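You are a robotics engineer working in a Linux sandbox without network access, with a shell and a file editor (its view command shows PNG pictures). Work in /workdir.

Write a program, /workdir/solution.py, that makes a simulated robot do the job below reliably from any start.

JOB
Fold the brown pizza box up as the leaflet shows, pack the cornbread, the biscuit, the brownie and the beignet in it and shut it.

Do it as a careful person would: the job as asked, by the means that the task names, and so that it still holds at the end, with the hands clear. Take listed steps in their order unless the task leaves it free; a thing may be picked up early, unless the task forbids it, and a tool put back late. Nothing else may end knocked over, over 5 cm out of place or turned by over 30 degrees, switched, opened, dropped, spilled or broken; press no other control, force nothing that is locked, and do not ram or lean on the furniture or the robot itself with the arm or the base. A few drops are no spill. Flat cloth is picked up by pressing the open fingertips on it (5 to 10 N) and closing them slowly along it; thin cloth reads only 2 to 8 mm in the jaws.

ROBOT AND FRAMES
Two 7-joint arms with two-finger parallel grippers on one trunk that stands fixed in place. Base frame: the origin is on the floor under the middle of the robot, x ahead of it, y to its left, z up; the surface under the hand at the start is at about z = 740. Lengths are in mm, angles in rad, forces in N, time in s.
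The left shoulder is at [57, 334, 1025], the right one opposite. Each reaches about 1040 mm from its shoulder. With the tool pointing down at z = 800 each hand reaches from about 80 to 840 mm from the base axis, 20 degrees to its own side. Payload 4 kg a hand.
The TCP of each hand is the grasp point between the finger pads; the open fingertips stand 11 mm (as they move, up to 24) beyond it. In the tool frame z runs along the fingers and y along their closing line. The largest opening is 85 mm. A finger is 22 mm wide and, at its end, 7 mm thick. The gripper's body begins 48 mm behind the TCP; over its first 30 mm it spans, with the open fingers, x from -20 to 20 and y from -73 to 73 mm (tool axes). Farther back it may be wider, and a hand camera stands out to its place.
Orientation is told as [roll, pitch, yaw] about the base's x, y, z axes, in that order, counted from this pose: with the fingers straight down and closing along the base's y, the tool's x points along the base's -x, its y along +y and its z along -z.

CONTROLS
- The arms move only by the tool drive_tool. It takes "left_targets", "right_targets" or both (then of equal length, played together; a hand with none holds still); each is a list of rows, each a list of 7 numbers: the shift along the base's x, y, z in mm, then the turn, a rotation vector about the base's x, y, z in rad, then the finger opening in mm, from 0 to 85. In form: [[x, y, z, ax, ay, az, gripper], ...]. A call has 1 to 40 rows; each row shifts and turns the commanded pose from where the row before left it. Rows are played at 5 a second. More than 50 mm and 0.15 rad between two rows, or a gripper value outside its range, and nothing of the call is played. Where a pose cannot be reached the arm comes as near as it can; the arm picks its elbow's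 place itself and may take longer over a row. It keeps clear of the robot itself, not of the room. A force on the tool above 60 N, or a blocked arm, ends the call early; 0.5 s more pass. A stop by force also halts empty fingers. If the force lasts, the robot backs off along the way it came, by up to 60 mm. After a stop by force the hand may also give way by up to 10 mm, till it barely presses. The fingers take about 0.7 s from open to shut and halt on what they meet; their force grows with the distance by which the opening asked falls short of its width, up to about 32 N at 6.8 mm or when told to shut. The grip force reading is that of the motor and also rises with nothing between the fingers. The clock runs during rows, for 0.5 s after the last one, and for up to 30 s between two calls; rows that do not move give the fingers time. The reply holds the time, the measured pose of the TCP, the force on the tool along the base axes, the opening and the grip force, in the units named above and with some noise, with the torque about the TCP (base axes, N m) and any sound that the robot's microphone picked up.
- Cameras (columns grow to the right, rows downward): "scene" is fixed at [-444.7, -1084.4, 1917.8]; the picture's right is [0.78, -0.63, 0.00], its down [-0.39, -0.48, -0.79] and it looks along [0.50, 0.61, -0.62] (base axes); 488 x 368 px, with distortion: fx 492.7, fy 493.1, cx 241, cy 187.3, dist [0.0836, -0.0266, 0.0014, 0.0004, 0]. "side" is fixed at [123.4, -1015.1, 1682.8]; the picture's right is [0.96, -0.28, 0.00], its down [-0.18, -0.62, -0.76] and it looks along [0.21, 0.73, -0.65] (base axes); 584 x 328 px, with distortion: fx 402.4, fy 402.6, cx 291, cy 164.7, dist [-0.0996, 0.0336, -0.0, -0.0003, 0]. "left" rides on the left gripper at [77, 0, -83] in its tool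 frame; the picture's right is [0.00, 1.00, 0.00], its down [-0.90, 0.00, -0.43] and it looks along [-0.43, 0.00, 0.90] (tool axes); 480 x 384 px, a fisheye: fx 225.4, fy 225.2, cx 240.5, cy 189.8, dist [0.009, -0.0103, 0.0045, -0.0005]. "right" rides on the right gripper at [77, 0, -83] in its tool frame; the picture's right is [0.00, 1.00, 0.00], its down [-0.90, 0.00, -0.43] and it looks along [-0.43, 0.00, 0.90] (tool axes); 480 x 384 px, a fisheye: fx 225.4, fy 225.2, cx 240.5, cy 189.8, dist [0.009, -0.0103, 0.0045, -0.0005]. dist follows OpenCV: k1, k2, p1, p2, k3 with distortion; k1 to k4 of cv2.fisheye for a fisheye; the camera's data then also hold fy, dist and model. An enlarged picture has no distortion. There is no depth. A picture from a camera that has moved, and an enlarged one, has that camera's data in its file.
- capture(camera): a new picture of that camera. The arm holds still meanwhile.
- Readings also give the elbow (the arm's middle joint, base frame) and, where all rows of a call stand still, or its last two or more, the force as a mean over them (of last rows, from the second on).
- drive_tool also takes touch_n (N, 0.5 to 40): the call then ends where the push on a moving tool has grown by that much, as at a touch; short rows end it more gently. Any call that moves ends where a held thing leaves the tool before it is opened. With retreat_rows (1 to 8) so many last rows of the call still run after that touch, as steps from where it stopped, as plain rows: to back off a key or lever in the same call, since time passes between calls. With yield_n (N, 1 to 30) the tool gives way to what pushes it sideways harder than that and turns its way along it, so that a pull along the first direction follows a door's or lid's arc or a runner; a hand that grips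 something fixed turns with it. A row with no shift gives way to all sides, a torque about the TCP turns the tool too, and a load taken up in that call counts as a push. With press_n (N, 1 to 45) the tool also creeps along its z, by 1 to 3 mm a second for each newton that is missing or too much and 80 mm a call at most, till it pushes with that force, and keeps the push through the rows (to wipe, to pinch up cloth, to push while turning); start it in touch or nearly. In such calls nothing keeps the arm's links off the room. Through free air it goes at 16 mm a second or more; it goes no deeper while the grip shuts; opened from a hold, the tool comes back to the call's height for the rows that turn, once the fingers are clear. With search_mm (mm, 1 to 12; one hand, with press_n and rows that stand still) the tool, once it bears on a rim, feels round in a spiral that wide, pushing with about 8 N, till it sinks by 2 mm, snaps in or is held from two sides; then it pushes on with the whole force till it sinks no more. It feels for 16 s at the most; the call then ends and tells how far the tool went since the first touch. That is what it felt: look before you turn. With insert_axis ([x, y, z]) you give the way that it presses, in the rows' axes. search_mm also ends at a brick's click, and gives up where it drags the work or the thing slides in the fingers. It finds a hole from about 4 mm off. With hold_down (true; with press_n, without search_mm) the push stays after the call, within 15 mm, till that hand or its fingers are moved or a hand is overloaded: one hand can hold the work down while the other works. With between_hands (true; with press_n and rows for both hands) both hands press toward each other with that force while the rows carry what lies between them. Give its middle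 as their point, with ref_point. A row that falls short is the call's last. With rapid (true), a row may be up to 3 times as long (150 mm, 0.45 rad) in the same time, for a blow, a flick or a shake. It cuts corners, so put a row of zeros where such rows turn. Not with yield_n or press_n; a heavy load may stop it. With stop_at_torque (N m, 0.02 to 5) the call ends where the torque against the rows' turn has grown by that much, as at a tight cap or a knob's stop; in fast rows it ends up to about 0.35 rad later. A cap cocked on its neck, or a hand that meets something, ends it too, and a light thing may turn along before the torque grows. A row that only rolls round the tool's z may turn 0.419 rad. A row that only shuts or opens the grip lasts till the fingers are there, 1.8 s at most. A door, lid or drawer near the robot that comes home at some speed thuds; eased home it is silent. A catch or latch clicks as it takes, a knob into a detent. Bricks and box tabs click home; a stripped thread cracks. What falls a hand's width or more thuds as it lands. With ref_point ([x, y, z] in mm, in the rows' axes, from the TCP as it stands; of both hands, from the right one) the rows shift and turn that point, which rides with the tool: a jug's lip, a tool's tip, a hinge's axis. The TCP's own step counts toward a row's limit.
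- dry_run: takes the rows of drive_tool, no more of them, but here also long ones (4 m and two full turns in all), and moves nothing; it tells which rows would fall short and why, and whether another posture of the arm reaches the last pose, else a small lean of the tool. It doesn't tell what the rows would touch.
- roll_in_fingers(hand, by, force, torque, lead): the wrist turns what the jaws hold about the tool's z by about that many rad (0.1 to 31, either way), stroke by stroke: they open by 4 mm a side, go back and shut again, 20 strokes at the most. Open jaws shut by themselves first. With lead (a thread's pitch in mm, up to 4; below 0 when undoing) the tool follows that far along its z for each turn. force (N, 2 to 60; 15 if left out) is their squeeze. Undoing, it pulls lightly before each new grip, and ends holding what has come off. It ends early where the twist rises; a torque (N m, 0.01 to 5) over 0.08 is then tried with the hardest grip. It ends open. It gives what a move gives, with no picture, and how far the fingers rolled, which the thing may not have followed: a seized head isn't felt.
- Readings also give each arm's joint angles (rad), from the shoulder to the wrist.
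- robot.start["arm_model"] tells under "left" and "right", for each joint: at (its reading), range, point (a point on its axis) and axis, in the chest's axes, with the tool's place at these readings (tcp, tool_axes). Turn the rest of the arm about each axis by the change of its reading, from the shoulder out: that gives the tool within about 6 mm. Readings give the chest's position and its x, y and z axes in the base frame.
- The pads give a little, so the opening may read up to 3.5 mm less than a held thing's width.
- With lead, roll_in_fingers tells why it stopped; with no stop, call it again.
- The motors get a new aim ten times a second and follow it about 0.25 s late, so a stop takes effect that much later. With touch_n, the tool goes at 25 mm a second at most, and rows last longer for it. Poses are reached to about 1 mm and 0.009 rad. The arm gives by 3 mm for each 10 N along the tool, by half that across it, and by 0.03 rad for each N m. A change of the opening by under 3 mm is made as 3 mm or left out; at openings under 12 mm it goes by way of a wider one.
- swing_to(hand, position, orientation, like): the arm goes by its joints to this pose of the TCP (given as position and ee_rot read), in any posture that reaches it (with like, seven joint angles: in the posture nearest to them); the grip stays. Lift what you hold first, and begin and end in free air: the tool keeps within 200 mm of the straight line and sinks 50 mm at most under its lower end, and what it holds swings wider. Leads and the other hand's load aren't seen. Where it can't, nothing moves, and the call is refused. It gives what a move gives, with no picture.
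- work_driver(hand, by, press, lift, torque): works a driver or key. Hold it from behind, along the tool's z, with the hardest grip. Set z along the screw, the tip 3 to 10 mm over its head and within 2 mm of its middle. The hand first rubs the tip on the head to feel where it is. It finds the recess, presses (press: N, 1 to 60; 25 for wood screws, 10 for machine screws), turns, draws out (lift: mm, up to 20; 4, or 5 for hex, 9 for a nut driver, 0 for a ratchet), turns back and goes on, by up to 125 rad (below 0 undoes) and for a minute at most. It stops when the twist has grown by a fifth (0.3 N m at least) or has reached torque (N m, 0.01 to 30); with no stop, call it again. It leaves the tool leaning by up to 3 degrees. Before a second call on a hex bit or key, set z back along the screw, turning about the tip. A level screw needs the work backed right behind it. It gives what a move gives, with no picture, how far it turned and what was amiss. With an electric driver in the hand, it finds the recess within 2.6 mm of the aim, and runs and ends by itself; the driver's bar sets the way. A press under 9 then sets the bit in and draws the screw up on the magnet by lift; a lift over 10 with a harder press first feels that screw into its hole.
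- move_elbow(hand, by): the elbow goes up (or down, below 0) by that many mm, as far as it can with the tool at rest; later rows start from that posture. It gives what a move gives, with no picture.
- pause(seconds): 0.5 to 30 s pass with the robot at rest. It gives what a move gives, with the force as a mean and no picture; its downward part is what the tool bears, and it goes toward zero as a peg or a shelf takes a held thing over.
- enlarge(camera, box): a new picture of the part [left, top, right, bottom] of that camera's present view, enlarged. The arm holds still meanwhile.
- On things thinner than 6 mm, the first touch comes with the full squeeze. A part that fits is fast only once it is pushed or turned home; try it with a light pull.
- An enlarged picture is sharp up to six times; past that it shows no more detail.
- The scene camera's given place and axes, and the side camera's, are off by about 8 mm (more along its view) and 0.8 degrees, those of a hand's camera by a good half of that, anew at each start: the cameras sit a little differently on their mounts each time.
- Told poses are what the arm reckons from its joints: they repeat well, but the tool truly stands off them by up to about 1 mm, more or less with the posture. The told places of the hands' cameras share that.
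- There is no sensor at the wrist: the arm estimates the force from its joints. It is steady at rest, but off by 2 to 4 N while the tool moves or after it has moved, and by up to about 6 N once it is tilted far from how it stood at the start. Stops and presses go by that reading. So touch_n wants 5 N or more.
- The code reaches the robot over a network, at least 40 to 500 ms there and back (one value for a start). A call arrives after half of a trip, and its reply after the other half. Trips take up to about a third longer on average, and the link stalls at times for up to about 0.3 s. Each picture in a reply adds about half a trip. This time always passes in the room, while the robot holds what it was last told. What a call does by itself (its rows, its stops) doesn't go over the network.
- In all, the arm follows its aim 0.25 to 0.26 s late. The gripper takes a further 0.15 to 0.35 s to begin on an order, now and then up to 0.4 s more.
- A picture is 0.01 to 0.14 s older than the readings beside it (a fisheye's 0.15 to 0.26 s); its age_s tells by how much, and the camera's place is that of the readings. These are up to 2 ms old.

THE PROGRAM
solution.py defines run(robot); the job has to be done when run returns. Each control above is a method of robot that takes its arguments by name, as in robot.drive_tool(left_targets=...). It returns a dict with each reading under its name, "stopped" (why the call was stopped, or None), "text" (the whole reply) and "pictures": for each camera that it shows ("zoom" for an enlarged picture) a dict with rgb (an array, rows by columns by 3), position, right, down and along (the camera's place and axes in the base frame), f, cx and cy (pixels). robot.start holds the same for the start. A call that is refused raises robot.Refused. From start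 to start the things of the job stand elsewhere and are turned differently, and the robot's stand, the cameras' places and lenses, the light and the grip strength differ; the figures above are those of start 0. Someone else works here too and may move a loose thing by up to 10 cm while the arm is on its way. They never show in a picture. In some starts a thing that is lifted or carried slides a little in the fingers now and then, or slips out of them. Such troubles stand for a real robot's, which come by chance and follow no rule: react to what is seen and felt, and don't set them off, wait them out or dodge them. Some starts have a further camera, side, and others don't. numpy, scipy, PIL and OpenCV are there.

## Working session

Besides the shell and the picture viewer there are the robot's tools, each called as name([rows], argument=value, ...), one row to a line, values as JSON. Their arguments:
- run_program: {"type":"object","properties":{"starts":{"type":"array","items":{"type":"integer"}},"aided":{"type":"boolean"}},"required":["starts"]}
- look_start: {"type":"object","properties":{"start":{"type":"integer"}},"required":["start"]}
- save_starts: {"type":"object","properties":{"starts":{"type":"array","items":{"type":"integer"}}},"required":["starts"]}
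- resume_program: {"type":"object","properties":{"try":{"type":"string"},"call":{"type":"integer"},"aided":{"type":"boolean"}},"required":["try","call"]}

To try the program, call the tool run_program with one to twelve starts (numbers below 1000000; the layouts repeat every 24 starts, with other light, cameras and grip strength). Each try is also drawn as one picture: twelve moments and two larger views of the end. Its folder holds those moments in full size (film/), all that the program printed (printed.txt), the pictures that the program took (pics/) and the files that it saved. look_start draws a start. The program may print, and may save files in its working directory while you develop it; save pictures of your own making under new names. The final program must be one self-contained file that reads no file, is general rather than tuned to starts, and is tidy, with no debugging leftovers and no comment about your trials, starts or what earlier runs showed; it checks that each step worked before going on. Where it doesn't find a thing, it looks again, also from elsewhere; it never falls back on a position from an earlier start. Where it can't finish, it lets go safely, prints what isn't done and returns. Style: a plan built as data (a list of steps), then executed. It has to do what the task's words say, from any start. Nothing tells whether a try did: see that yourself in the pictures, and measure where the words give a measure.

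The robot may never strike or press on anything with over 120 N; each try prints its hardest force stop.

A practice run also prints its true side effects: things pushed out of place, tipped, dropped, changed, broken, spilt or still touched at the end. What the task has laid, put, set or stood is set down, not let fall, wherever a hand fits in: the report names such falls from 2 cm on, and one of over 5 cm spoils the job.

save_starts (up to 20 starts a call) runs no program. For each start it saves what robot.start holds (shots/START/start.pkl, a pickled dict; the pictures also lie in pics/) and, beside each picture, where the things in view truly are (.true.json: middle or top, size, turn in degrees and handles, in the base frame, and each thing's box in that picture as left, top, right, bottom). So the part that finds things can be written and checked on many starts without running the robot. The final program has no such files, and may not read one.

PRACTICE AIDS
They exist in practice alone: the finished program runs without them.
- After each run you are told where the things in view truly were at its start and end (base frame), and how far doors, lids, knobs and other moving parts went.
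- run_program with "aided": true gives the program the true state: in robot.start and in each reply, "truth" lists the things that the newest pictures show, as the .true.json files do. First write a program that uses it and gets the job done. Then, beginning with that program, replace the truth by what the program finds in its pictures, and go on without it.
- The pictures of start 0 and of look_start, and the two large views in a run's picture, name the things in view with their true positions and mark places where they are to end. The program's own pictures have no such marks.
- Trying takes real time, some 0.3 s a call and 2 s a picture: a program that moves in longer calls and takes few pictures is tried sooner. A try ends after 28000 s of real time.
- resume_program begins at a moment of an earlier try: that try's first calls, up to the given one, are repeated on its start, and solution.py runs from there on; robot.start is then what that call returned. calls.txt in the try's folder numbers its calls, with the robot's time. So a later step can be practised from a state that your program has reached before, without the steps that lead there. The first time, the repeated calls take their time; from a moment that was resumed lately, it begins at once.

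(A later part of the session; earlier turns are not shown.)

```bash
cd /workdir/work; ls; cat mk.sh; wc -l s_*.py
```

```text
b.sh
back.py
bak
beig_cases.pkl
beig_res.pkl
cam.py
cr.py
dev.py
e1.py
e10.py
e11.py
e12.py
e13.py
e14.py
e15.py
e16.py
e17.py
e2.py
e3.py
e4.py
e5.py
e6.py
e7.py
e8.py
e9.py
ev.py
f1.py
food0.pkl
food1.pkl
front.py
gf.py
gm.py
gs.py
ky.py
leaf1.png
leaf2.png
leaf3.png
lib.py
lifts.py
m.png
m2.png
m_left0.png
m_left1.png
m_right0.png
m_right1.png
m_scene0.png
m_scene1.png
mk.sh
mont.py
mv.py
ortho.png
ov.py
p.sh
res.py
rl.py
s_base.py
s_model.py
s_plan.py
s_skills.py
s_vision.py
sh1.py
smoke.py
st.py
st2.py
st3.py
summ.py
tab.py
tab2.py
tab3.py
tones.pkl
v1.py
v10.py
v11.py
v12.py
v13.py
v14.py
v15.py
v16.py
v2.py
v3.py
v4.py
v5.py
v6.py
v7.py
v8.py
v9.py
vd.py
vl.py
x1.py
x2.py
xa.py
xbase.py
xg.py
xh.py
xi.py
xj.py
xk.py
xl.py
#!/bin/bash
# usage: mk.sh final | mk.sh "dict(truth=1)" [extra.py]
cd /workdir/work
P="s_base.py s_model.py $(ls s_vision.py 2>/dev/null) s_skills.py s_plan.py"
if [ "$1" = final ]; then cat $P > ../solution.py; else (cat $P; echo "CFG=$1"; cat dev.py $2) > ../solution.py; fi
python3 -m py_compile ../solution.py && rm -rf ../__pycache__
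  239 s_base.py
   94 s_model.py
  127 s_plan.py
  510 s_skills.py
  347 s_vision.py
 1317 total
```

```bash
cd /workdir/work; cat s_base.py s_model.py
```

```text
"""Fold a pizza box from its flat blank, pack four pastries in it and shut the lid.

Lengths are in mm and angles in degrees. The box frame has its origin on the table under
the middle of the box's floor: u runs across the box, away from the robot, v runs along it
toward the front wall, and z is up.
"""
import re
from collections import namedtuple

import cv2
import numpy as np
from scipy.spatial.transform import Rotation

TABLE = 740.0
X, Y, Z = np.eye(3)
HANDS = ("left", "right")
OTHER = {"left": "right", "right": "left"}
SIDE = {"left": 1, "right": -1}
WORK_YAW = {"left": 270, "right": 90}  # closing along u, cameras facing away from each other
SHOULDER = {"left": np.array([60, 330, 1025.0]), "right": np.array([60, -330, 1025.0])}
WRIST_TO_TIP = 334
REACH = (290, 695)  # of the wrist from the shoulder
FULL_STRETCH = 712
MOST_GIVE = 27  # an arm held back further than this counts as blocked
FINGERS_DOWN = np.diag([-1.0, 1.0, -1.0])

Pose = namedtuple("Pose", "position axes opening")


class Trouble(Exception):
    """A step cannot go on as planned."""


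# ---------------------------------------------------------------- geometry

def sin(angle):
    return np.sin(np.radians(angle))


def cos(angle):
    return np.cos(np.radians(angle))


def wrap(angle, period=360):
    return (angle + period / 2) % period - period / 2


def turn(axis, angle):
    return Rotation.from_rotvec(np.radians(angle) * np.asarray(axis, float)).as_matrix()


def tool(yaw, lean_u=0, lean_v=0):
    """Tool axes: fingers down, turned by yaw, the wrist leaning toward +u and +v."""
    return turn(Y, lean_u) @ turn(X, -lean_v) @ turn(Z, yaw) @ FINGERS_DOWN


def tip_length(opening):
    """How far the fingertips stand beyond the TCP."""
    return np.sqrt(57.1 ** 2 - (opening / 2 - 4.9) ** 2) - 32.5


class Frame:
    """A place and a heading on the table."""

    def __init__(self, x=0.0, y=0.0, yaw=0.0):
        self.place = np.array([x, y, yaw], float)

    @property
    def axes(self):
        return turn(Z, self.place[2])

    @property
    def origin(self):
        return np.array([self.place[0], self.place[1], TABLE])

    def world(self, points):
        return self.origin + np.asarray(points, float) @ self.axes.T

    def local(self, points):
        return (np.asarray(points, float) - self.origin) @ self.axes

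    def tip(self, point, axes, opening=0, offset=(0, 0, 0)):
        """The pose that puts the middle of the fingertips, plus a tool offset, at a point."""
        axes = self.axes @ axes
        lever = np.array([0, 0, tip_length(opening)]) + offset
        return Pose(self.world(point) - axes @ lever, axes, opening)

    def to_wrist(self, hand, point, axes):
        return self.world(np.asarray(point, float) - axes[:, 2] * WRIST_TO_TIP) - SHOULDER[hand]

    def beyond_reach(self, hand, point, axes):
        span = np.linalg.norm(self.to_wrist(hand, point, axes))
        return max(span - REACH[1], REACH[0] - span, 0)

    def reachable(self, hand, points, axes):
        """These tool axes, leaned no more than the arm needs to reach all the points."""
        for _ in range(40):
            spans = sorted((self.to_wrist(hand, p, axes) for p in points), key=np.linalg.norm)
            if np.linalg.norm(spans[-1]) > REACH[1]:
                toward = -spans[-1]
            elif np.linalg.norm(spans[0]) < REACH[0]:
                toward = spans[0]
            else:
                break
            axis = np.cross(Z, toward @ self.axes)
            axes = turn(axis / np.linalg.norm(axis), 1) @ axes
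        return axes


# ---------------------------------------------------------------- arms

class Arms:
    """Drives both hands through absolute poses and keeps the commanded ones."""

    def __init__(self, robot):
        self.robot = robot
        self.reply = robot.start
        self.clicks = 0
        self.aim = {hand: self.measured(hand) for hand in HANDS}

    def measured(self, hand):
        axes = Rotation.from_euler("xyz", self.reply[hand + "_ee_rot"]).as_matrix() @ FINGERS_DOWN
        opening = float(np.clip(self.reply[hand + "_gripper_width"], 0, 85))
        return Pose(np.array(self.reply[hand + "_position"], float), axes, opening)

    def force(self, hand):
        return np.array(self.reply[hand + "_ft_force"], float)

    def adopt(self, hand):
        """Count further moves from where the hand really is."""
        self.aim[hand] = self.measured(hand)._replace(opening=self.aim[hand].opening)

    def shifted(self, hand, shift):
        return self.aim[hand]._replace(position=self.aim[hand].position + shift)

    def raised(self, hand, height):
        """The hand's pose moved straight up until its fingertips are this high."""
        aim = self.aim[hand]
        tip = aim.position + aim.axes[:, 2] * tip_length(aim.opening)
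        return self.shifted(hand, Z * max(TABLE + height - tip[2], 0))

    def follow(self, step=40, still=0, touch=None, **paths):
        """Play a pose or a list of poses for each hand, at most `step` mm in a row."""
        paths = {hand: [path] if isinstance(path, Pose) else path for hand, path in paths.items()}
        rows, legs = {hand: [] for hand in paths}, []
        for leg, poses in enumerate(zip(*paths.values())):
            moves = [(pose.position - self.aim[hand].position,
                      Rotation.from_matrix(pose.axes @ self.aim[hand].axes.T).as_rotvec())
                     for hand, pose in zip(paths, poses)]
            count = max(int(max(np.linalg.norm(shift) / step, np.linalg.norm(spin) / 0.14)) + 1
                        for shift, spin in moves)
            legs += [leg] * count
            for hand, pose, move in zip(paths, poses, moves):
                rows[hand] += [[*(np.concatenate(move) / count).tolist(), float(pose.opening)]] * count
                self.aim[hand] = pose
        for hand in paths:
            rows[hand] += [[0, 0, 0, 0, 0, 0, float(self.aim[hand].opening)]] * still
        for first in range(0, len(legs) + still, 40):
            targets = {hand + "_targets": rows[hand][first:first + 40] for hand in paths}
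            self.note(self.robot.drive_tool(**targets, **({"touch_n": touch} if touch else {})))
            if self.reply["stopped"]:
                whole = {hand: paths.get(hand, [self.aim[hand]] * (leg + 1)) for hand in HANDS}
                for hand in HANDS:
                    self.adopt(hand)
                slip = re.search(r"row (\d+).*left the tool", self.reply["stopped"])
                if not slip:
                    raise Trouble(self.reply["stopped"])
                # Card that brushes past the jaws is told as a slip too: go on, the next look will tell.
                leg = legs[min(first + int(slip[1]), len(legs)) - 1]
                return self.follow(step, still, touch, **{hand: path[leg:] for hand, path in whole.items()})
        for hand in paths:
            if hand + " hand out of reach" in self.reply["text"]:
                self.adopt(hand)

    def travel(self, step=40, **paths):
        """Move through free air and make sure of arriving."""
        goals = {hand: path if isinstance(path, Pose) else path[-1] for hand, path in paths.items()}
        for way in (paths, goals, goals):
            self.follow(step, 1, **way)
            for hand in goals:
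                self.adopt(hand)
            if all(np.linalg.norm(self.aim[hand].position - goal.position) < 5 for hand, goal in goals.items()):
                return
        raise Trouble("a hand cannot reach its place")

    def press(self, forces, **others):
        """From 15 mm above a surface, push straight down on it with each hand's force."""
        idle = {hand: self.force(hand) for hand in forces}

        def lowered(hand, depth, relief=0):
            inward = (SHOULDER[hand] - self.aim[hand].position) * (1, 1, 0)
            span = np.linalg.norm(inward)
            sag = np.interp(span, [350, 800], [0, 0.3])  # a stretched arm gives outward as it gives upward
            return self.shifted(hand, depth * (sag * inward / span - Z) + relief)

        self.follow(4, **{hand: self.shifted(hand, -17 * Z) for hand in forces}, **others)
        for _ in range(4):
            moves = {}
            for hand, force in forces.items():
                push = self.force(hand) - idle[hand]
                give = self.measured(hand).position[2] - self.aim[hand].position[2]
                depth = np.clip((force - push[2]) / np.clip(push[2] / max(give, 2), 1.1, 3), -10, min(MOST_GIVE - give, 12))
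                if abs(push[2] - force) > 1.5 + 0.07 * force and abs(depth) > 0.5:
                    moves[hand] = lowered(hand, depth, push * (0.2, 0.2, 0))
            if moves:
                self.follow(4, **moves)

    def set_opening(self, hand, opening):
        self.follow(still=3, **{hand: self.aim[hand]._replace(opening=opening)})

    def let_go(self, hand, opening):
        self.set_opening(hand, opening)
        self.adopt(hand)

    def unwind(self, hand, yaw):
        """Turn a hand that points down to this yaw, the way round that frees its last joint."""
        aim = self.aim[hand]
        now = np.degrees(np.arctan2(-aim.axes[0, 1], aim.axes[1, 1]))
        joint = np.degrees(self.reply[hand + "_joint angles"][6])
        by = min(wrap(yaw - now) + np.array([-360, 0, 360]), key=lambda d: abs(joint - SIDE[hand] * d))
        self.travel(**{hand: [Pose(aim.position, tool(now + by * k / 3), 0) for k in (1, 2, 3)]})

    def untwist(self, hand):
        """Swing an arm whose shoulder faces backward into the usual posture, high above the table."""
        if abs(self.reply[hand + "_joint angles"][0]) > 1.6:
            self.travel(**{hand: Frame().tip((370, 300 * SIDE[hand], 340), self.aim[hand].axes)})
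            self.note(self.robot.swing_to(
                hand=hand, position=list(self.reply[hand + "_position"]),
                orientation=list(self.reply[hand + "_ee_rot"]), like=[0, 0.2, 0, 1.6, 0, 1.3, 0]))
            self.adopt(hand)

    def wait(self, seconds):
        self.note(self.robot.pause(seconds=seconds))

    def note(self, reply):
        self.reply = reply
        self.clicks += sum(line.count("click") for line in reply["text"].splitlines() if line.startswith("heard"))


# ---------------------------------------------------------------- the box

CARD = 3.0
# A panel hinges on its parent along a line through `hinge`, square to `outward`.
# All are given as they lie in the flat blank.
Panel = namedtuple("Panel", "parent hinge outward outline")


def mirrored(half):
    return half + [(-u, v) for u, v in reversed(half)]


def blank():
    panels = {
        "floor": Panel(None, None, None, mirrored([(86.5, -91.5), (86.5, 91.5)])),
        "front wall": Panel("floor", (0, 91.5), (0, 1), mirrored([(85, 91.5), (85, 146.7)])),
        "wall top": Panel("front wall", (0, 146.7), (0, 1), mirrored([(85, 146.7), (85, 153.5)])),
        "inner wall": Panel("wall top", (0, 153.5), (0, 1), mirrored(
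            [(84, 153.5), (81, 207), (63, 207), (62, 210), (32, 210), (31, 207)])),
        "back wall": Panel("floor", (0, -91.5), (0, -1), mirrored([(85, -146.5), (85, -91.5)])),
        "lid": Panel("back wall", (0, -146.5), (0, -1), mirrored([(82.4, -320), (82.4, -146.5)])),
        "flap": Panel("lid", (0, -320), (0, -1), mirrored([(65.8, -367.3), (78, -320)])),
    }
    wing = [(82.4, -150), (90.7, -152), (104, -164.3), (119, -184.4), (129.4, -205), (129.4, -295.4), (82.4, -314)]
    ear = [(88, 88.3), (140, 88.3), (140, 128), (129.7, 148.6), (88, 148.6)]
    for side, s in (("near", -1), ("far", 1)):
        panels[side + " wall"] = Panel("floor", (86.5 * s, 0), (s, 0), [
            (86.5 * s, -88.3), (141.8 * s, -88.3), (141.8 * s, 88.3), (86.5 * s, 88.3)])
        panels[side + " wing"] = Panel("lid", (82.4 * s, 0), (s, 0), [(u * s, v) for u, v in wing])
        for end, e in (("back", -1), ("front", 1)):
            panels[f"{side} {end} ear"] = Panel(side + " wall", (0, 88.3 * e), (0, e),
                                                [(u * s, v * e) for u, v in ear])
    return panels


PANELS = blank()


class Box(Frame):
    """Where the box lies and how far each of its panels is folded."""

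    def __init__(self, x=0.0, y=0.0, yaw=0.0):
        super().__init__(x, y, yaw)
        self.angles = {name: 0.0 for name, panel in PANELS.items() if panel.parent}

    @property
    def state(self):
        return np.array([*self.place, *self.angles.values()])

    @state.setter
    def state(self, state):
        self.place = np.array(state[:3])
        self.angles = dict(zip(self.angles, state[3:]))

    def bends(self):
        """For each panel, the turn and shift from the flat blank to the base frame."""
        bends = {"floor": (self.axes, self.origin)}
        for name, angle in self.angles.items():
            panel = PANELS[name]
            axes, shift = bends[panel.parent]
            bend = turn((panel.outward[1], -panel.outward[0], 0), angle)
            hinge = np.array([*panel.hinge, CARD / 2])
            bends[name] = (axes @ bend, shift + axes @ (hinge - bend @ hinge))
        return bends


# ---------------------------------------------------------------- the food

BOARD = 10.0
# `corner` is a radius, `top` the top face's share of the width, `squeeze` how far the jaws
# shut beyond the width, and `spot` the place in the box.
Kind = namedtuple("Kind", "size corner top tone squeeze spot")
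FOODS = {
    "cornbread": Kind((48, 48, 28), 2, 1, (0.37, 0.08, 0.02), 1.5, (36, -38)),
    "biscuit": Kind((53, 53, 31), 26.5, 0.88, (0.27, 0.03, 0.03), 2.4, (-36, -38)),
    "brownie": Kind((50, 46, 24), 2, 1, (0.25, -0.13, -0.05), 3.8, (36, 35)),
    "beignet": Kind((54, 54, 29), 15, 0.75, (0.07, 0.01, 0.045), 2.1, (-36, 35)),
}


class Food(Frame):
    """Where a pastry lies, and how high above the table it rests."""

    def __init__(self, name, x, y):
        super().__init__(x, y)
        self.name, self.kind, self.rest = name, FOODS[name], 0.0
        self.is_rounded = self.kind.top < 1

    def distance(self, points):
        """How far points are from its outline, seen from above."""
        beyond = np.abs(self.local(points)[..., :2]) - np.array(self.kind.size[:2]) / 2 + self.kind.corner
        return np.linalg.norm(np.maximum(beyond, 0), axis=-1) + np.minimum(beyond.max(-1), 0) - self.kind.corner
```

```bash
cd /workdir/work; cat s_skills.py
```

```text
# ---------------------------------------------------------------- handling the card

def watch(job, unsure=()):
    """Raise both hands over the box and look at all of it."""
    arms, box = job.arms, job.box

    def above(hand, v, lean):
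        return box.tip((0, v, 175), holder_axes(box, hand, (0, v, 175), lean))

    arms.travel(**{hand: arms.raised(hand, 130) for hand in HANDS})
    for _ in range(3):
        lid_is_up = box.angles["back wall"] > 12
        arms.travel(left=above("left", 20 if job.locked else 45, 4),
                    right=box.tip((0, -330, 270), tool(180, 0, -15)) if lid_is_up else above("right", -200, 4))
        if job.look(unsure) < 30:
            return
    raise Trouble("the box does not stay in place")


def hover(job, stance):
    """Go to the poses that stance() gives and make sure that the box is still under them."""
    job.arms.travel(**stance())
    if job.look() > 12:
        raise Trouble("the box has been moved")


def drag(job, goal):
    """Slide the box toward a place with a fingertip near each of its ends."""
    arms, box = job.arms, job.box

    def pick(choices, deepest):
        return next((v for v in choices if 25 < box.world((0, v, 0))[0] - job.table_edge < deepest), choices[-1])

    spots = {"left": pick((30, -20) if box.angles["near front ear"] > 30 else (125, 60, 0), 250),
             "right": pick((-270, -230, -190), 320)}

    def route():
        stretch = max(np.linalg.norm(Frame(*goal).world((0, v, 0)) - box.world((0, v, 0))) for v in spots.values())
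        way = (goal - box.place) * min(stretch + 4, 130) / stretch
        return [Frame(*(box.place + way * t)) for t in np.linspace(0, 1, 7)]

    axes = {hand: Frame().reachable(hand, [frame.world((0, v, -TABLE)) for frame in route()],
                                    tool(WORK_YAW[hand], 0, 5 * SIDE[hand])) for hand, v in spots.items()}

    def fingers(frame, height):
        return {hand: frame.tip((0, v, height), frame.axes.T @ axes[hand]) for hand, v in spots.items()}

    hover(job, lambda: fingers(box, 110))
    arms.travel(25, **fingers(box, 17))
    shifts = {hand: [frame.world((0, v, 0)) - box.world((0, v, 0)) for frame in route()[1:]] for hand, v in spots.items()}
    ways = {hand: np.linalg.norm(shifts[hand][-1]) for hand in HANDS}
    arms.press({hand: 8 + 10 * ways[hand] / max(ways.values()) for hand in HANDS})  # the pivot bears less
    arms.follow(8, touch=25, **{hand: [arms.shifted(hand, shift) for shift in shifts[hand]] for hand in HANDS})
    box.place = route()[-1].place
    watch(job)


Station = namedtuple("Station", "inset clearance most_y least_x", defaults=[0])


def square_up(job, station):
    """Bring the box square to the table, `inset` in from its edge and clear of other things."""
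    goal = np.array([max(job.table_edge + station.inset, station.least_x),
                     min(job.free_until - station.clearance, station.most_y), 0])
    for _ in range(8):
        if np.all(np.abs(job.box.place - goal) < (8, 15, 3)):
            return
        drag(job, goal)
    raise Trouble("the box does not slide into place")


def holder_axes(box, hand, point, lean):
    return box.reachable(hand, [point], tool(WORK_YAW[hand], 0, lean * SIDE[hand]))


def lift_edge(job, hand, finger, outward, length, angle):
    """Push a fingertip against a flat panel's edge and lift it by friction, so that it stays ajar.

    finger(out, height) is the pose with the fingertip this far out from the hinge."""
    arms, outward = job.arms, job.box.axes @ outward
    arms.follow(3, **{OTHER[hand]: arms.shifted(OTHER[hand], 3.5 * outward)})
    for overlap in (13, 14, 15, 16):
        arms.follow(5, **{hand: finger(length + 7, -4.5)})
        idle = arms.force(hand)
        arms.follow(3, **{hand: finger(length - overlap, -4.5)})
        arms.follow(5, **{hand: [finger(length * cos(a) - overlap * cos(a / 2), (length - 0.3 * overlap) * sin(a))
                                 for a in range(0, angle + 1, 5)]})
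        bears = (arms.force(hand) - idle) @ outward > 4
        arms.follow(12, **{hand: [finger(length + 10, length * sin(angle)), finger(length + 12, 9)]})
        if bears:
            return


Crease = namedtuple("Crease", "hand yaw hinge length holder peak hold lean late_lean")
CREASES = {
    "far wall": Crease("right", 90, (86.5, -10), 54.5, (-20, 10), 153, 8, 0, 18),
    "near wall": Crease("left", 270, (-86.5, 10), 54.5, (20, -10), 155, 8, 0, 18),
    "near wing": Crease("left", 270, (-82.4, -222), 45.6, (20, -245), 159, 8, 10, 18),
    "far wing": Crease("right", 90, (82.4, -250), 45.6, (-20, -230), 155, 8, 0, 18),
    "flap": Crease("right", 180, (0, -320), 45.5, (0, -215), 125, 0, 0, 0),
}


def crease(job, name, attempt=0):
    """Fold a panel up from the table and overbend it, so that it springs back to upright."""
    arms, box, spec = job.arms, job.box, CREASES[name]
    hand, holder, length = spec.hand, OTHER[spec.hand], spec.length
    hinge, outward = np.array([*spec.hinge, 0]), np.array([*PANELS[name].outward, 0])
    upright = tool(spec.yaw)
    pad_back = (0, -7 * np.sign(upright[:, 1] @ outward), 0)

    def leaned(lean):
        return turn(np.cross(Z, outward), 2) @ tool(spec.yaw, 0, lean * SIDE[hand])

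    least = next((lean for lean in range(spec.lean, 34, 2) if np.linalg.norm(
        box.to_wrist(hand, hinge + outward * length / 2, leaned(lean))) < FULL_STRETCH), 34)

    def finger(out, height, late=0):
        lean = least + late * max(spec.late_lean - least, 0)
        return box.tip(hinge + outward * out + Z * (height + 8.5 * sin(lean)), leaned(lean), 0, pad_back)

    def against(angle):
        radius, gap = length - 12, np.interp(angle, [90, 130], [7, 1.5])
        return finger(radius * cos(angle) + gap * sin(angle), radius * sin(angle) - gap * cos(angle),
                      np.interp(angle, [90, 120], [0.5, 1]))

    def hold(height):
        return box.tip((*spec.holder, height), holder_axes(box, holder, (*spec.holder, 0), 24))

    hover(job, lambda: {hand: finger(length + 8, 100), holder: hold(100)})
    arms.travel(25, **{hand: finger(length + 8, 12), holder: hold(18)})
    arms.press({holder: 35})
    is_creased = box.angles[name] > 60
    if not is_creased:
        lift_edge(job, hand, finger, outward, length, 50)
    scale = length / 54.5
    arms.follow(6, **{hand: [finger(length + 11, 0), finger(length - 7, 0), finger(length - 11, 10 * scale),
                             finger(length - 17 * scale, 20 * scale), finger(25.5 * scale, 31 * scale, 0.2),
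                             finger(13.5, length - 15.5, 0.4), against(90)]})
    peak = spec.peak + 4 * attempt * is_creased
    arms.follow(10, **{hand: [against(a) for a in np.linspace(95, peak, 7)]})
    if spec.hold:
        arms.wait(spec.hold)
    arms.follow(15, **{hand: [against(a) for a in np.linspace(peak, 90, 5)]
                       + [finger(length - 12, length - 10, 1), finger(length - 12, 100, 1)]})
    arms.travel(**{holder: arms.raised(holder, 100)})
    box.angles[name] = 0.56 * peak
    watch(job, [name])


EARS = {end: (f"far {end} ear", f"near {end} ear") for end in ("back", "front")}
EAR_FOLDED = 60


def fold_ears(job, end, attempt=0):
    """Sweep the two ears at one end of the side walls in over the floor."""
    arms, box = job.arms, job.box
    e = 1 if end == "front" else -1
    hand = "left" if end == "front" else "right"
    holder = OTHER[hand]

    def finger(s, angle, height=22):
        axes = box.reachable(hand, [(125 * s, 135 * e, 22), (40 * s, 60 * e, 22)], tool(WORK_YAW[hand], 0, 8 * e))
        along, normal = np.array([-sin(angle), cos(angle)]), np.array([cos(angle), sin(angle)])
        thickness = max(np.abs(normal) @ (7, 11), np.abs(normal) @ (13.5, 7.5)) + CARD / 2
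        u, v = np.array([86.5, 88.3]) + 45 * along + thickness * normal
        return box.tip((u * s, v * e, height), axes)

    def brace(s, height):
        """On the floor, with the knuckle where it keeps the wall from tipping in: there the ear would jam."""
        axes = holder_axes(box, holder, (53 * s, -44 * e, 0), 18)
        return box.tip((53 * s + 52 * axes[0, 2], -44 * e, height), axes)

    for s, name in zip((1, -1), EARS[end]):
        if box.angles[name] > EAR_FOLDED:
            continue
        hover(job, lambda: {hand: finger(s, -35, 110), holder: brace(s, 110)})
        arms.travel(25, **{hand: finger(s, -35), holder: brace(s, 18)})
        arms.press({holder: 28})
        arms.follow(10, **{hand: [finger(s, a) for a in range(-30, 146, 5)]})
        arms.wait(8)
        arms.follow(15, **{hand: [finger(s, a) for a in range(145, 54, -15)] + [finger(s, 55, 110)]})
        arms.travel(**{holder: arms.raised(holder, 110)})
        box.angles[name] = 83
    watch(job, EARS[end])


FRONT = ("front wall", "wall top", "inner wall")
LOCKED = dict.fromkeys([*FRONT, "near wall", "far wall", "near front ear", "far front ear"], 90)


def astride(box, v, height, opening, lean=0):
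    """The left hand with a finger on each side of the front wall, the outer fingertip at this place."""
    return box.tip((0, v, height), tool(180, 0, lean), opening, (0, -opening / 2, 0))


def sweep_front(job):
    """Lift the flat inner wall by its edge and sweep it up and over, until the front wall stands."""
    arms, box = job.arms, job.box

    def pusher(v, height, opening=0, lean=2):
        return box.tip((0, v, height), tool(180, 0, lean), opening, (0, opening / 2 + 7, 0))

    def swing(radius, angle, dv=0, dz=0, opening=0, lean=2):
        return pusher(91.5 + radius * cos(angle) + dv, radius * sin(angle) + dz, opening, lean)

    hold_floor(job, pusher(215, 100), pusher(214, 12))
    lift_edge(job, "left", lambda out, height: pusher(151.5 + out, height), Y, 55.5, 60)
    arms.follow(6, left=[pusher(208, 8), pusher(198, 18), swing(104, 26, 6, -17, 0, 6), swing(104, 35, 6, -19, 0, 12)])
    arms.follow(8, left=[swing(104, a, 5, -22, 0, 12) for a in (45, 55, 62)])
    arms.follow(8, left=[swing(91, 70, 3, -4, 20, 12), swing(91, 85, 2, 0, 38, 12),
                         swing(91, 97, 0, 0, 38, 16), swing(91, 108, 0, 0, 38, 20)])
    arms.follow(6, left=[astride(box, 98, 62, 38, 20), astride(box, 94, 52, 38, 20), astride(box, 94, 42, 38, 20)])


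def catch_front(job):
    """Stand a front wall that has sprung back up again, with the inner finger above its curl."""
    box = job.box
    hold_floor(job, astride(box, 165, 110, 75, 55), astride(box, 165, 28, 75, 55))
    job.arms.follow(6, left=[astride(box, 94 + 43 * cos(a), 46 * sin(a), 75, 55) for a in (45, 60, 75, 90)]
                    + [astride(box, 94, 52, 50, 25), astride(box, 94, 42, 38, 20)])


def hold_floor(job, high, low):
    """Pin the floor with the right hand while the left comes down by way of two poses."""
    def hold(height):
        return job.box.tip((0, -30, height), holder_axes(job.box, "right", (0, -30, 0), 15))

    hover(job, lambda: dict(left=high, right=hold(100)))
    job.arms.travel(25, left=low, right=hold(18))
    job.arms.press({"right": 35})


def roll_front(job, attempt=0):
    """Raise the front wall, roll the inner wall over the ears and press its tabs home."""
    arms, box = job.arms, job.box
    press_spot = (-68, 84, 55)
    tilt = next((t for t in range(0, 24, 2) if np.linalg.norm(
        box.to_wrist("right", press_spot, tool(90, t - 12, -30))) > REACH[0]), 24)

    def presser(height):
        return box.tip((*press_spot[:2], height), tool(90, tilt - 12, -30), 0, (6, 0, 0))

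    is_creased = box.angles["front wall"] > 30
    if is_creased:
        catch_front(job)
    else:
        sweep_front(job)
    for height, opening, lean in ((32, 38, 12), (26, 36, 6), (22, 30, 0), (19, 22, 0), (17, 14, 0)):
        arms.follow(6, 1, left=astride(box, 94, height, opening, lean))
        if height == 26 and not is_creased and arms.force("left")[2] < 8:
            raise Trouble("the wall has slipped off the finger")
    arms.set_opening("left", 5)
    arms.follow(2, left=box.tip((0, 88, 8), tool(180, tilt), 5))
    arms.travel(right=arms.raised("right", 70))
    arms.follow(right=presser(88))
    arms.travel(15, right=presser(76))
    arms.press({"right": 40})
    arms.wait(8)
    for _ in range(2):
        if arms.clicks < 2:
            arms.follow(1, left=arms.shifted("left", -7 * Z), right=arms.shifted("right", -3 * Z))
            arms.wait(8)
    arms.travel(right=[presser(88), box.tip((0, -30, 130), holder_axes(box, "right", (0, -30, 0), 15))])
    arms.let_go("left", 45 if arms.clicks >= 2 else 80)
    box.angles.update(LOCKED)
    watch(job, FRONT)
    job.locked = arms.clicks >= 2 and all(abs(box.angles[name] - 90) < 20 for name in FRONT)
    if job.locked:
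        box.angles.update(LOCKED)


def raise_back(job, attempt=0):
    """Swing the lid up by its flap, so that the back wall is creased against the ears."""
    arms, box = job.arms, job.box

    def grip(angle, opening, out=0):
        lean = min(box.angles["flap"] - 90 + angle, 25)
        radius = 228.5 + 2 * min(angle / 20, 1)
        return box.tip((0, -91.5 - radius * cos(angle) + (16 + out) * sin(lean),
                        1.5 + radius * sin(angle) + (16 + out) * cos(lean)), tool(180, 0, lean), opening)

    def hold(height):
        return box.tip((0, 20, height), holder_axes(box, "left", (0, 20, 0), 24))

    start = max(box.angles["back wall"], 0)
    hover(job, lambda: dict(left=hold(100), right=grip(start, 30, 80)))
    arms.travel(25, left=hold(18), right=grip(start, 30, 40))
    arms.press({"left": 28}, right=grip(start, 30))
    arms.follow(still=4, right=grip(start, 0))
    arms.follow(20, right=[grip(a, 0) for a in np.linspace(start + 5, 92, 18)])
    arms.wait(8)
    arms.follow(20, right=[grip(a, 0) for a in np.linspace(87, 52, 8)])
    arms.follow(still=3, right=grip(52, 30))
    arms.adopt("right")
    arms.travel(right=grip(52, 30, 60), left=arms.raised("left", 100))
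    box.angles.update({"back wall": 35, "flap": 56})
    watch(job, ["back wall"])


LID = ("back wall", "lid", "flap", "near wing", "far wing")


def shut_lid(job, attempt=0):
    """Bring the lid over with one open hand while the other tucks the flap in."""
    arms, box = job.arms, job.box

    def closer(angle, radius, opening, lean, out=0):
        """The front finger on the lid, which has swung this far; the other behind the back wall."""
        along, outside = np.array([-cos(angle), sin(angle)]), np.array([-sin(angle), -cos(angle)])
        root = np.array([-91.5, 1.5]) + 55 * (along if angle <= 90 else np.array([0, 1]))
        face = np.clip(-4 * outside @ (cos(lean), -sin(lean)), -1, 1)
        return box.tip((0, *(root + radius * along + (1.5 + out) * outside)), tool(180, 0, lean), opening,
                       (0, -(opening / 2 + 3.5 + 3.5 * face), 0))

    def rising(angle):
        return closer(angle, 135 - 0.9 * (angle - 50), max(angle - 60, 0), -60 + 0.55 * (angle - 50))

    def falling(angle):
        return closer(angle, np.interp(angle, [90, 150, 186], [99, 76, 74]), np.interp(angle, [90, 130], [30, 85]),
                      np.interp(angle, [90, 140], [-38, -30]))

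    def tucker(v, height, lean):
        return box.tip((0, v, height), tool(270, 0, lean), 0, (-11, 0, 0))

    def hold(height):
        return box.tip((0, 80, height), tool(270, 0, 38))

    hover(job, lambda: dict(left=hold(120), right=box.tip((0, -330, 260), tool(180, 0, -20))))
    arms.travel(left=hold(78), right=box.tip((0, -300, 110), tool(180, 0, -58)))
    arms.press({"left": 26}, right=closer(50, 135, 0, -60, 25))
    arms.follow(15, right=[rising(a) for a in range(50, 91, 5)])
    arms.follow(12, right=[falling(a) for a in range(95, 141, 5)])
    arms.travel(20, left=[hold(74), tucker(130, 72, 38), tucker(130, 78, 0)])
    arms.follow(8, right=[falling(a) for a in range(145, 161, 5)])
    arms.follow(6, left=[tucker(112, 78, 0), tucker(100, 70, 4), tucker(88, 64, 10), tucker(77, 63, 15)])
    arms.follow(3, right=[falling(168), falling(175)])
    arms.travel(15, left=[tucker(100, 66, 15), tucker(130, 100, 15)])
    arms.follow(3, right=falling(183))
    arms.wait(8)
    arms.travel(8, right=[arms.shifted("right", box.axes @ (0, -6, 10)), arms.shifted("right", box.axes @ (0, -20, 90))])
    box.angles.update({"back wall": 89, "lid": 92, "flap": 88})
    watch(job, LID[1:])


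# ---------------------------------------------------------------- handling the food

# Heights of the fingertips above the ground that a pastry lies on, and above the table.
GRIP_HEIGHT, RELEASE_HEIGHT, CARRY_HEIGHT = 7, 14, 82
LEAST_GRIP = 1.1  # N
Grip = namedtuple("Grip", "heading lean width")


def seek(job, name):
    """Look down where a pastry was last seen, and then along the table."""
    last = [job.foods[name].place[:2]] if name in job.foods else []
    sweep = [(job.table_edge + 140, job.box.place[1] + v) for v in (420, 280, 140, 0)]
    for x, y in last + sweep:
        point = (x, y - 30, 190)
        job.arms.travel(left=Frame().tip(point, Frame().reachable("left", [point], tool(260))))
        if name in job.look_at_food():
            return job.foods[name]
    raise Trouble(f"the {name} is not in sight")


def jaw_axes(heading, lean):
    """The left hand's axes, leaned toward its camera so that the pads stay upright."""
    return turn(Z, heading - 270) @ tool(270, 0, lean)


def misses(job, food, grip):
    """How often a grip on these faces of a pastry has been too slack."""
    return sum(food.is_rounded or abs(wrap(grip.heading - heading, 180)) < 40 for heading in job.slack_grips[food.name])


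def choose_grip(job, food):
    """The grip that reaches both a pastry and its spot, on fresh faces and with room for the fingers."""
    box, here = job.box, Frame(*food.place[:2])
    others = [other for other in job.foods.values() if other is not food]
    faces = range(0, 360, 15 if 2 * food.kind.corner >= food.kind.size[0] else 90)
    grips = [Grip((food.place[2] + face) % 360, lean, food.kind.size[1 - face // 90 % 2])
             for face in faces for lean in range(0, 25, 2)]

    def cost(grip):
        axes, level_axes = jaw_axes(grip.heading, grip.lean), jaw_axes(grip.heading, 0)
        strain = sum(here.beyond_reach("left", (0, 0, z), axes)
                     + box.beyond_reach("left", (*food.kind.spot, z), jaw_axes(270, grip.lean)) for z in (20, 90))
        fingers = here.world(np.array([(x, y * (grip.width / 2 + 14), 0) for x in (-11, 0, 11) for y in (-1, 1)]) @ level_axes.T)
        room = min([other.distance(fingers).min() for other in others] + [3])
        if food.rest == CARD:
            room = min(room, 80 - np.abs(box.local(fingers)[:, :2]).max())
        camera_depth = here.world(axes @ (110, 0, -100))[0] - job.table_edge
        return (2 * strain + 10 * (3 - room) + grip.lean + abs(grip.heading - 245) / 8
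                + max(camera_depth - LEAFLET_INSET, 0) + 25 * misses(job, food, grip))

    return min((grip for grip in grips if 113 < grip.heading < 297), key=cost)


INNER_RIM = stack([ring(mirrored([(78, -84), (78, 76)]))], [0])


def is_packed(job, name):
    """Whether a pastry was last seen lying on the box's floor, clear of where the lid tucks in."""
    food = job.foods.get(name)
    return food is not None and food.rest == CARD and food.distance(job.box.world(INNER_RIM)).min() > 0


def is_on_spot(job, name):
    return is_packed(job, name) and np.abs(job.box.local(job.foods[name].origin)[:2] - FOODS[name].spot).max() < 15


def grasp(job, food, grip, over):
    """Take a pastry lightly, raise it a little and tell the opening. over(height, opening) is the pose.

    Shutting jaws may bite for a moment, so they are set first and slid down over a rounded pastry."""
    arms = job.arms
    opening = grip.width - food.kind.squeeze - 1.2 * misses(job, food, grip)
    low = food.rest + (RELEASE_HEIGHT if food.rest == CARD else GRIP_HEIGHT)
    if food.is_rounded:
        arms.set_opening("left", opening)
        arms.follow(2, touch=10, left=over(low, opening))
    else:
        arms.follow(2, touch=7, left=over(low, arms.aim["left"].opening))
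        arms.follow(still=10, left=over(low, opening))
    arms.follow(2, left=over(low + 6, opening))
    forces = []
    for _ in range(4):
        arms.wait(0.5)
        forces.append(arms.reply["left_grasp_force"])
    if np.mean(forces) < LEAST_GRIP:
        job.slack_grips[food.name].append(grip.heading)
        raise Trouble(f"the fingers do not feel the {food.name}")
    return opening


def in_hand(job, name):
    """Whether a pastry's top shows between the left hand's fingers."""
    view, pose = job.views(["left"])[0], job.arms.measured("left")
    x, y, z = pose.position + pose.axes[:, 2] * tip_length(pose.opening)
    patch = level(x + np.arange(-12, 13, 3), y + np.arange(-12, 13, 3), z - TABLE - GRIP_HEIGHT + FOODS[name].size[2])
    return seen_mean(view.at(view.likeness(name), patch).ravel()) > -0.2


def still_there(job, name, tolerance, may_hide=False):
    """A pastry as it is seen now. It has to be about where it was, across and along the closing line."""
    food = spot_food(job.views(["left"])[0], name, job.box, job.table_edge)
    if food is None and not may_hide:
        raise Trouble(f"the {name} is no longer in sight")
    if food and np.any(np.abs((food.origin - job.foods[name].origin) @ job.arms.aim["left"].axes[:, :2]) > tolerance):
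        raise Trouble(f"the {name} has been moved")
    return food


def pack(job, name, attempt=0):
    """Lift a pastry with a light grip and set it down on its spot in the box."""
    arms, box = job.arms, job.box
    food = seek(job, name)

    def jaws(frame, point, heading, opening):
        return frame.tip(point, jaw_axes(heading, grip.lean), grip.width)._replace(opening=opening)

    def over(height, opening):
        return jaws(Frame(*food.place[:2]), (0, 0, height), grip.heading, opening)

    def inside(height, opening, v=food.kind.spot[1]):
        return jaws(box, (food.kind.spot[0], v, height), 270, opening)

    def carry(pose):
        arms.travel(20, left=pose)
        if not in_hand(job, name):
            raise Trouble(f"the {name} is not in the hand")

    def set_down(pose, rest):
        carry(pose(CARRY_HEIGHT, opening))
        arms.follow(4, touch=7, left=pose(rest + RELEASE_HEIGHT + 8, opening))
        arms.follow(4, left=pose(rest + RELEASE_HEIGHT, opening))
        arms.let_go("left", grip.width + 6)
        arms.travel(20, left=pose(110, grip.width + 6))

    grip = choose_grip(job, food)
    arms.travel(left=over(135, grip.width + 12))
    food = job.foods[name] = still_there(job, name, 12)
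    grip = choose_grip(job, food)
    arms.travel(25, left=over(100, grip.width + 12))
    arms.travel(25, left=over(food.rest + food.kind.size[2] + 10, grip.width + 12))
    still_there(job, name, (20, 5), may_hide=attempt > 0)  # in the hand's shadow
    opening = grasp(job, food, grip, over)
    del job.foods[name]
    try:
        carry(over(CARRY_HEIGHT, opening))
        carry(inside(CARRY_HEIGHT, opening, 140))
        job.look(hands=["right"])
        set_down(inside, CARD)
    except Trouble:
        if in_hand(job, name):
            arms.travel(15, left=arms.raised("left", CARRY_HEIGHT))
            set_down(over, food.rest)
        raise
    watch(job)
    job.look_at_food()


def repack(job, attempt=0):
    """Look into the box once more and put back whatever does not lie in it."""
    job.foods.clear()
    watch(job)
    job.look_at_food()
    for name in FOODS:
        if not is_packed(job, name):
            pack(job, name)
```

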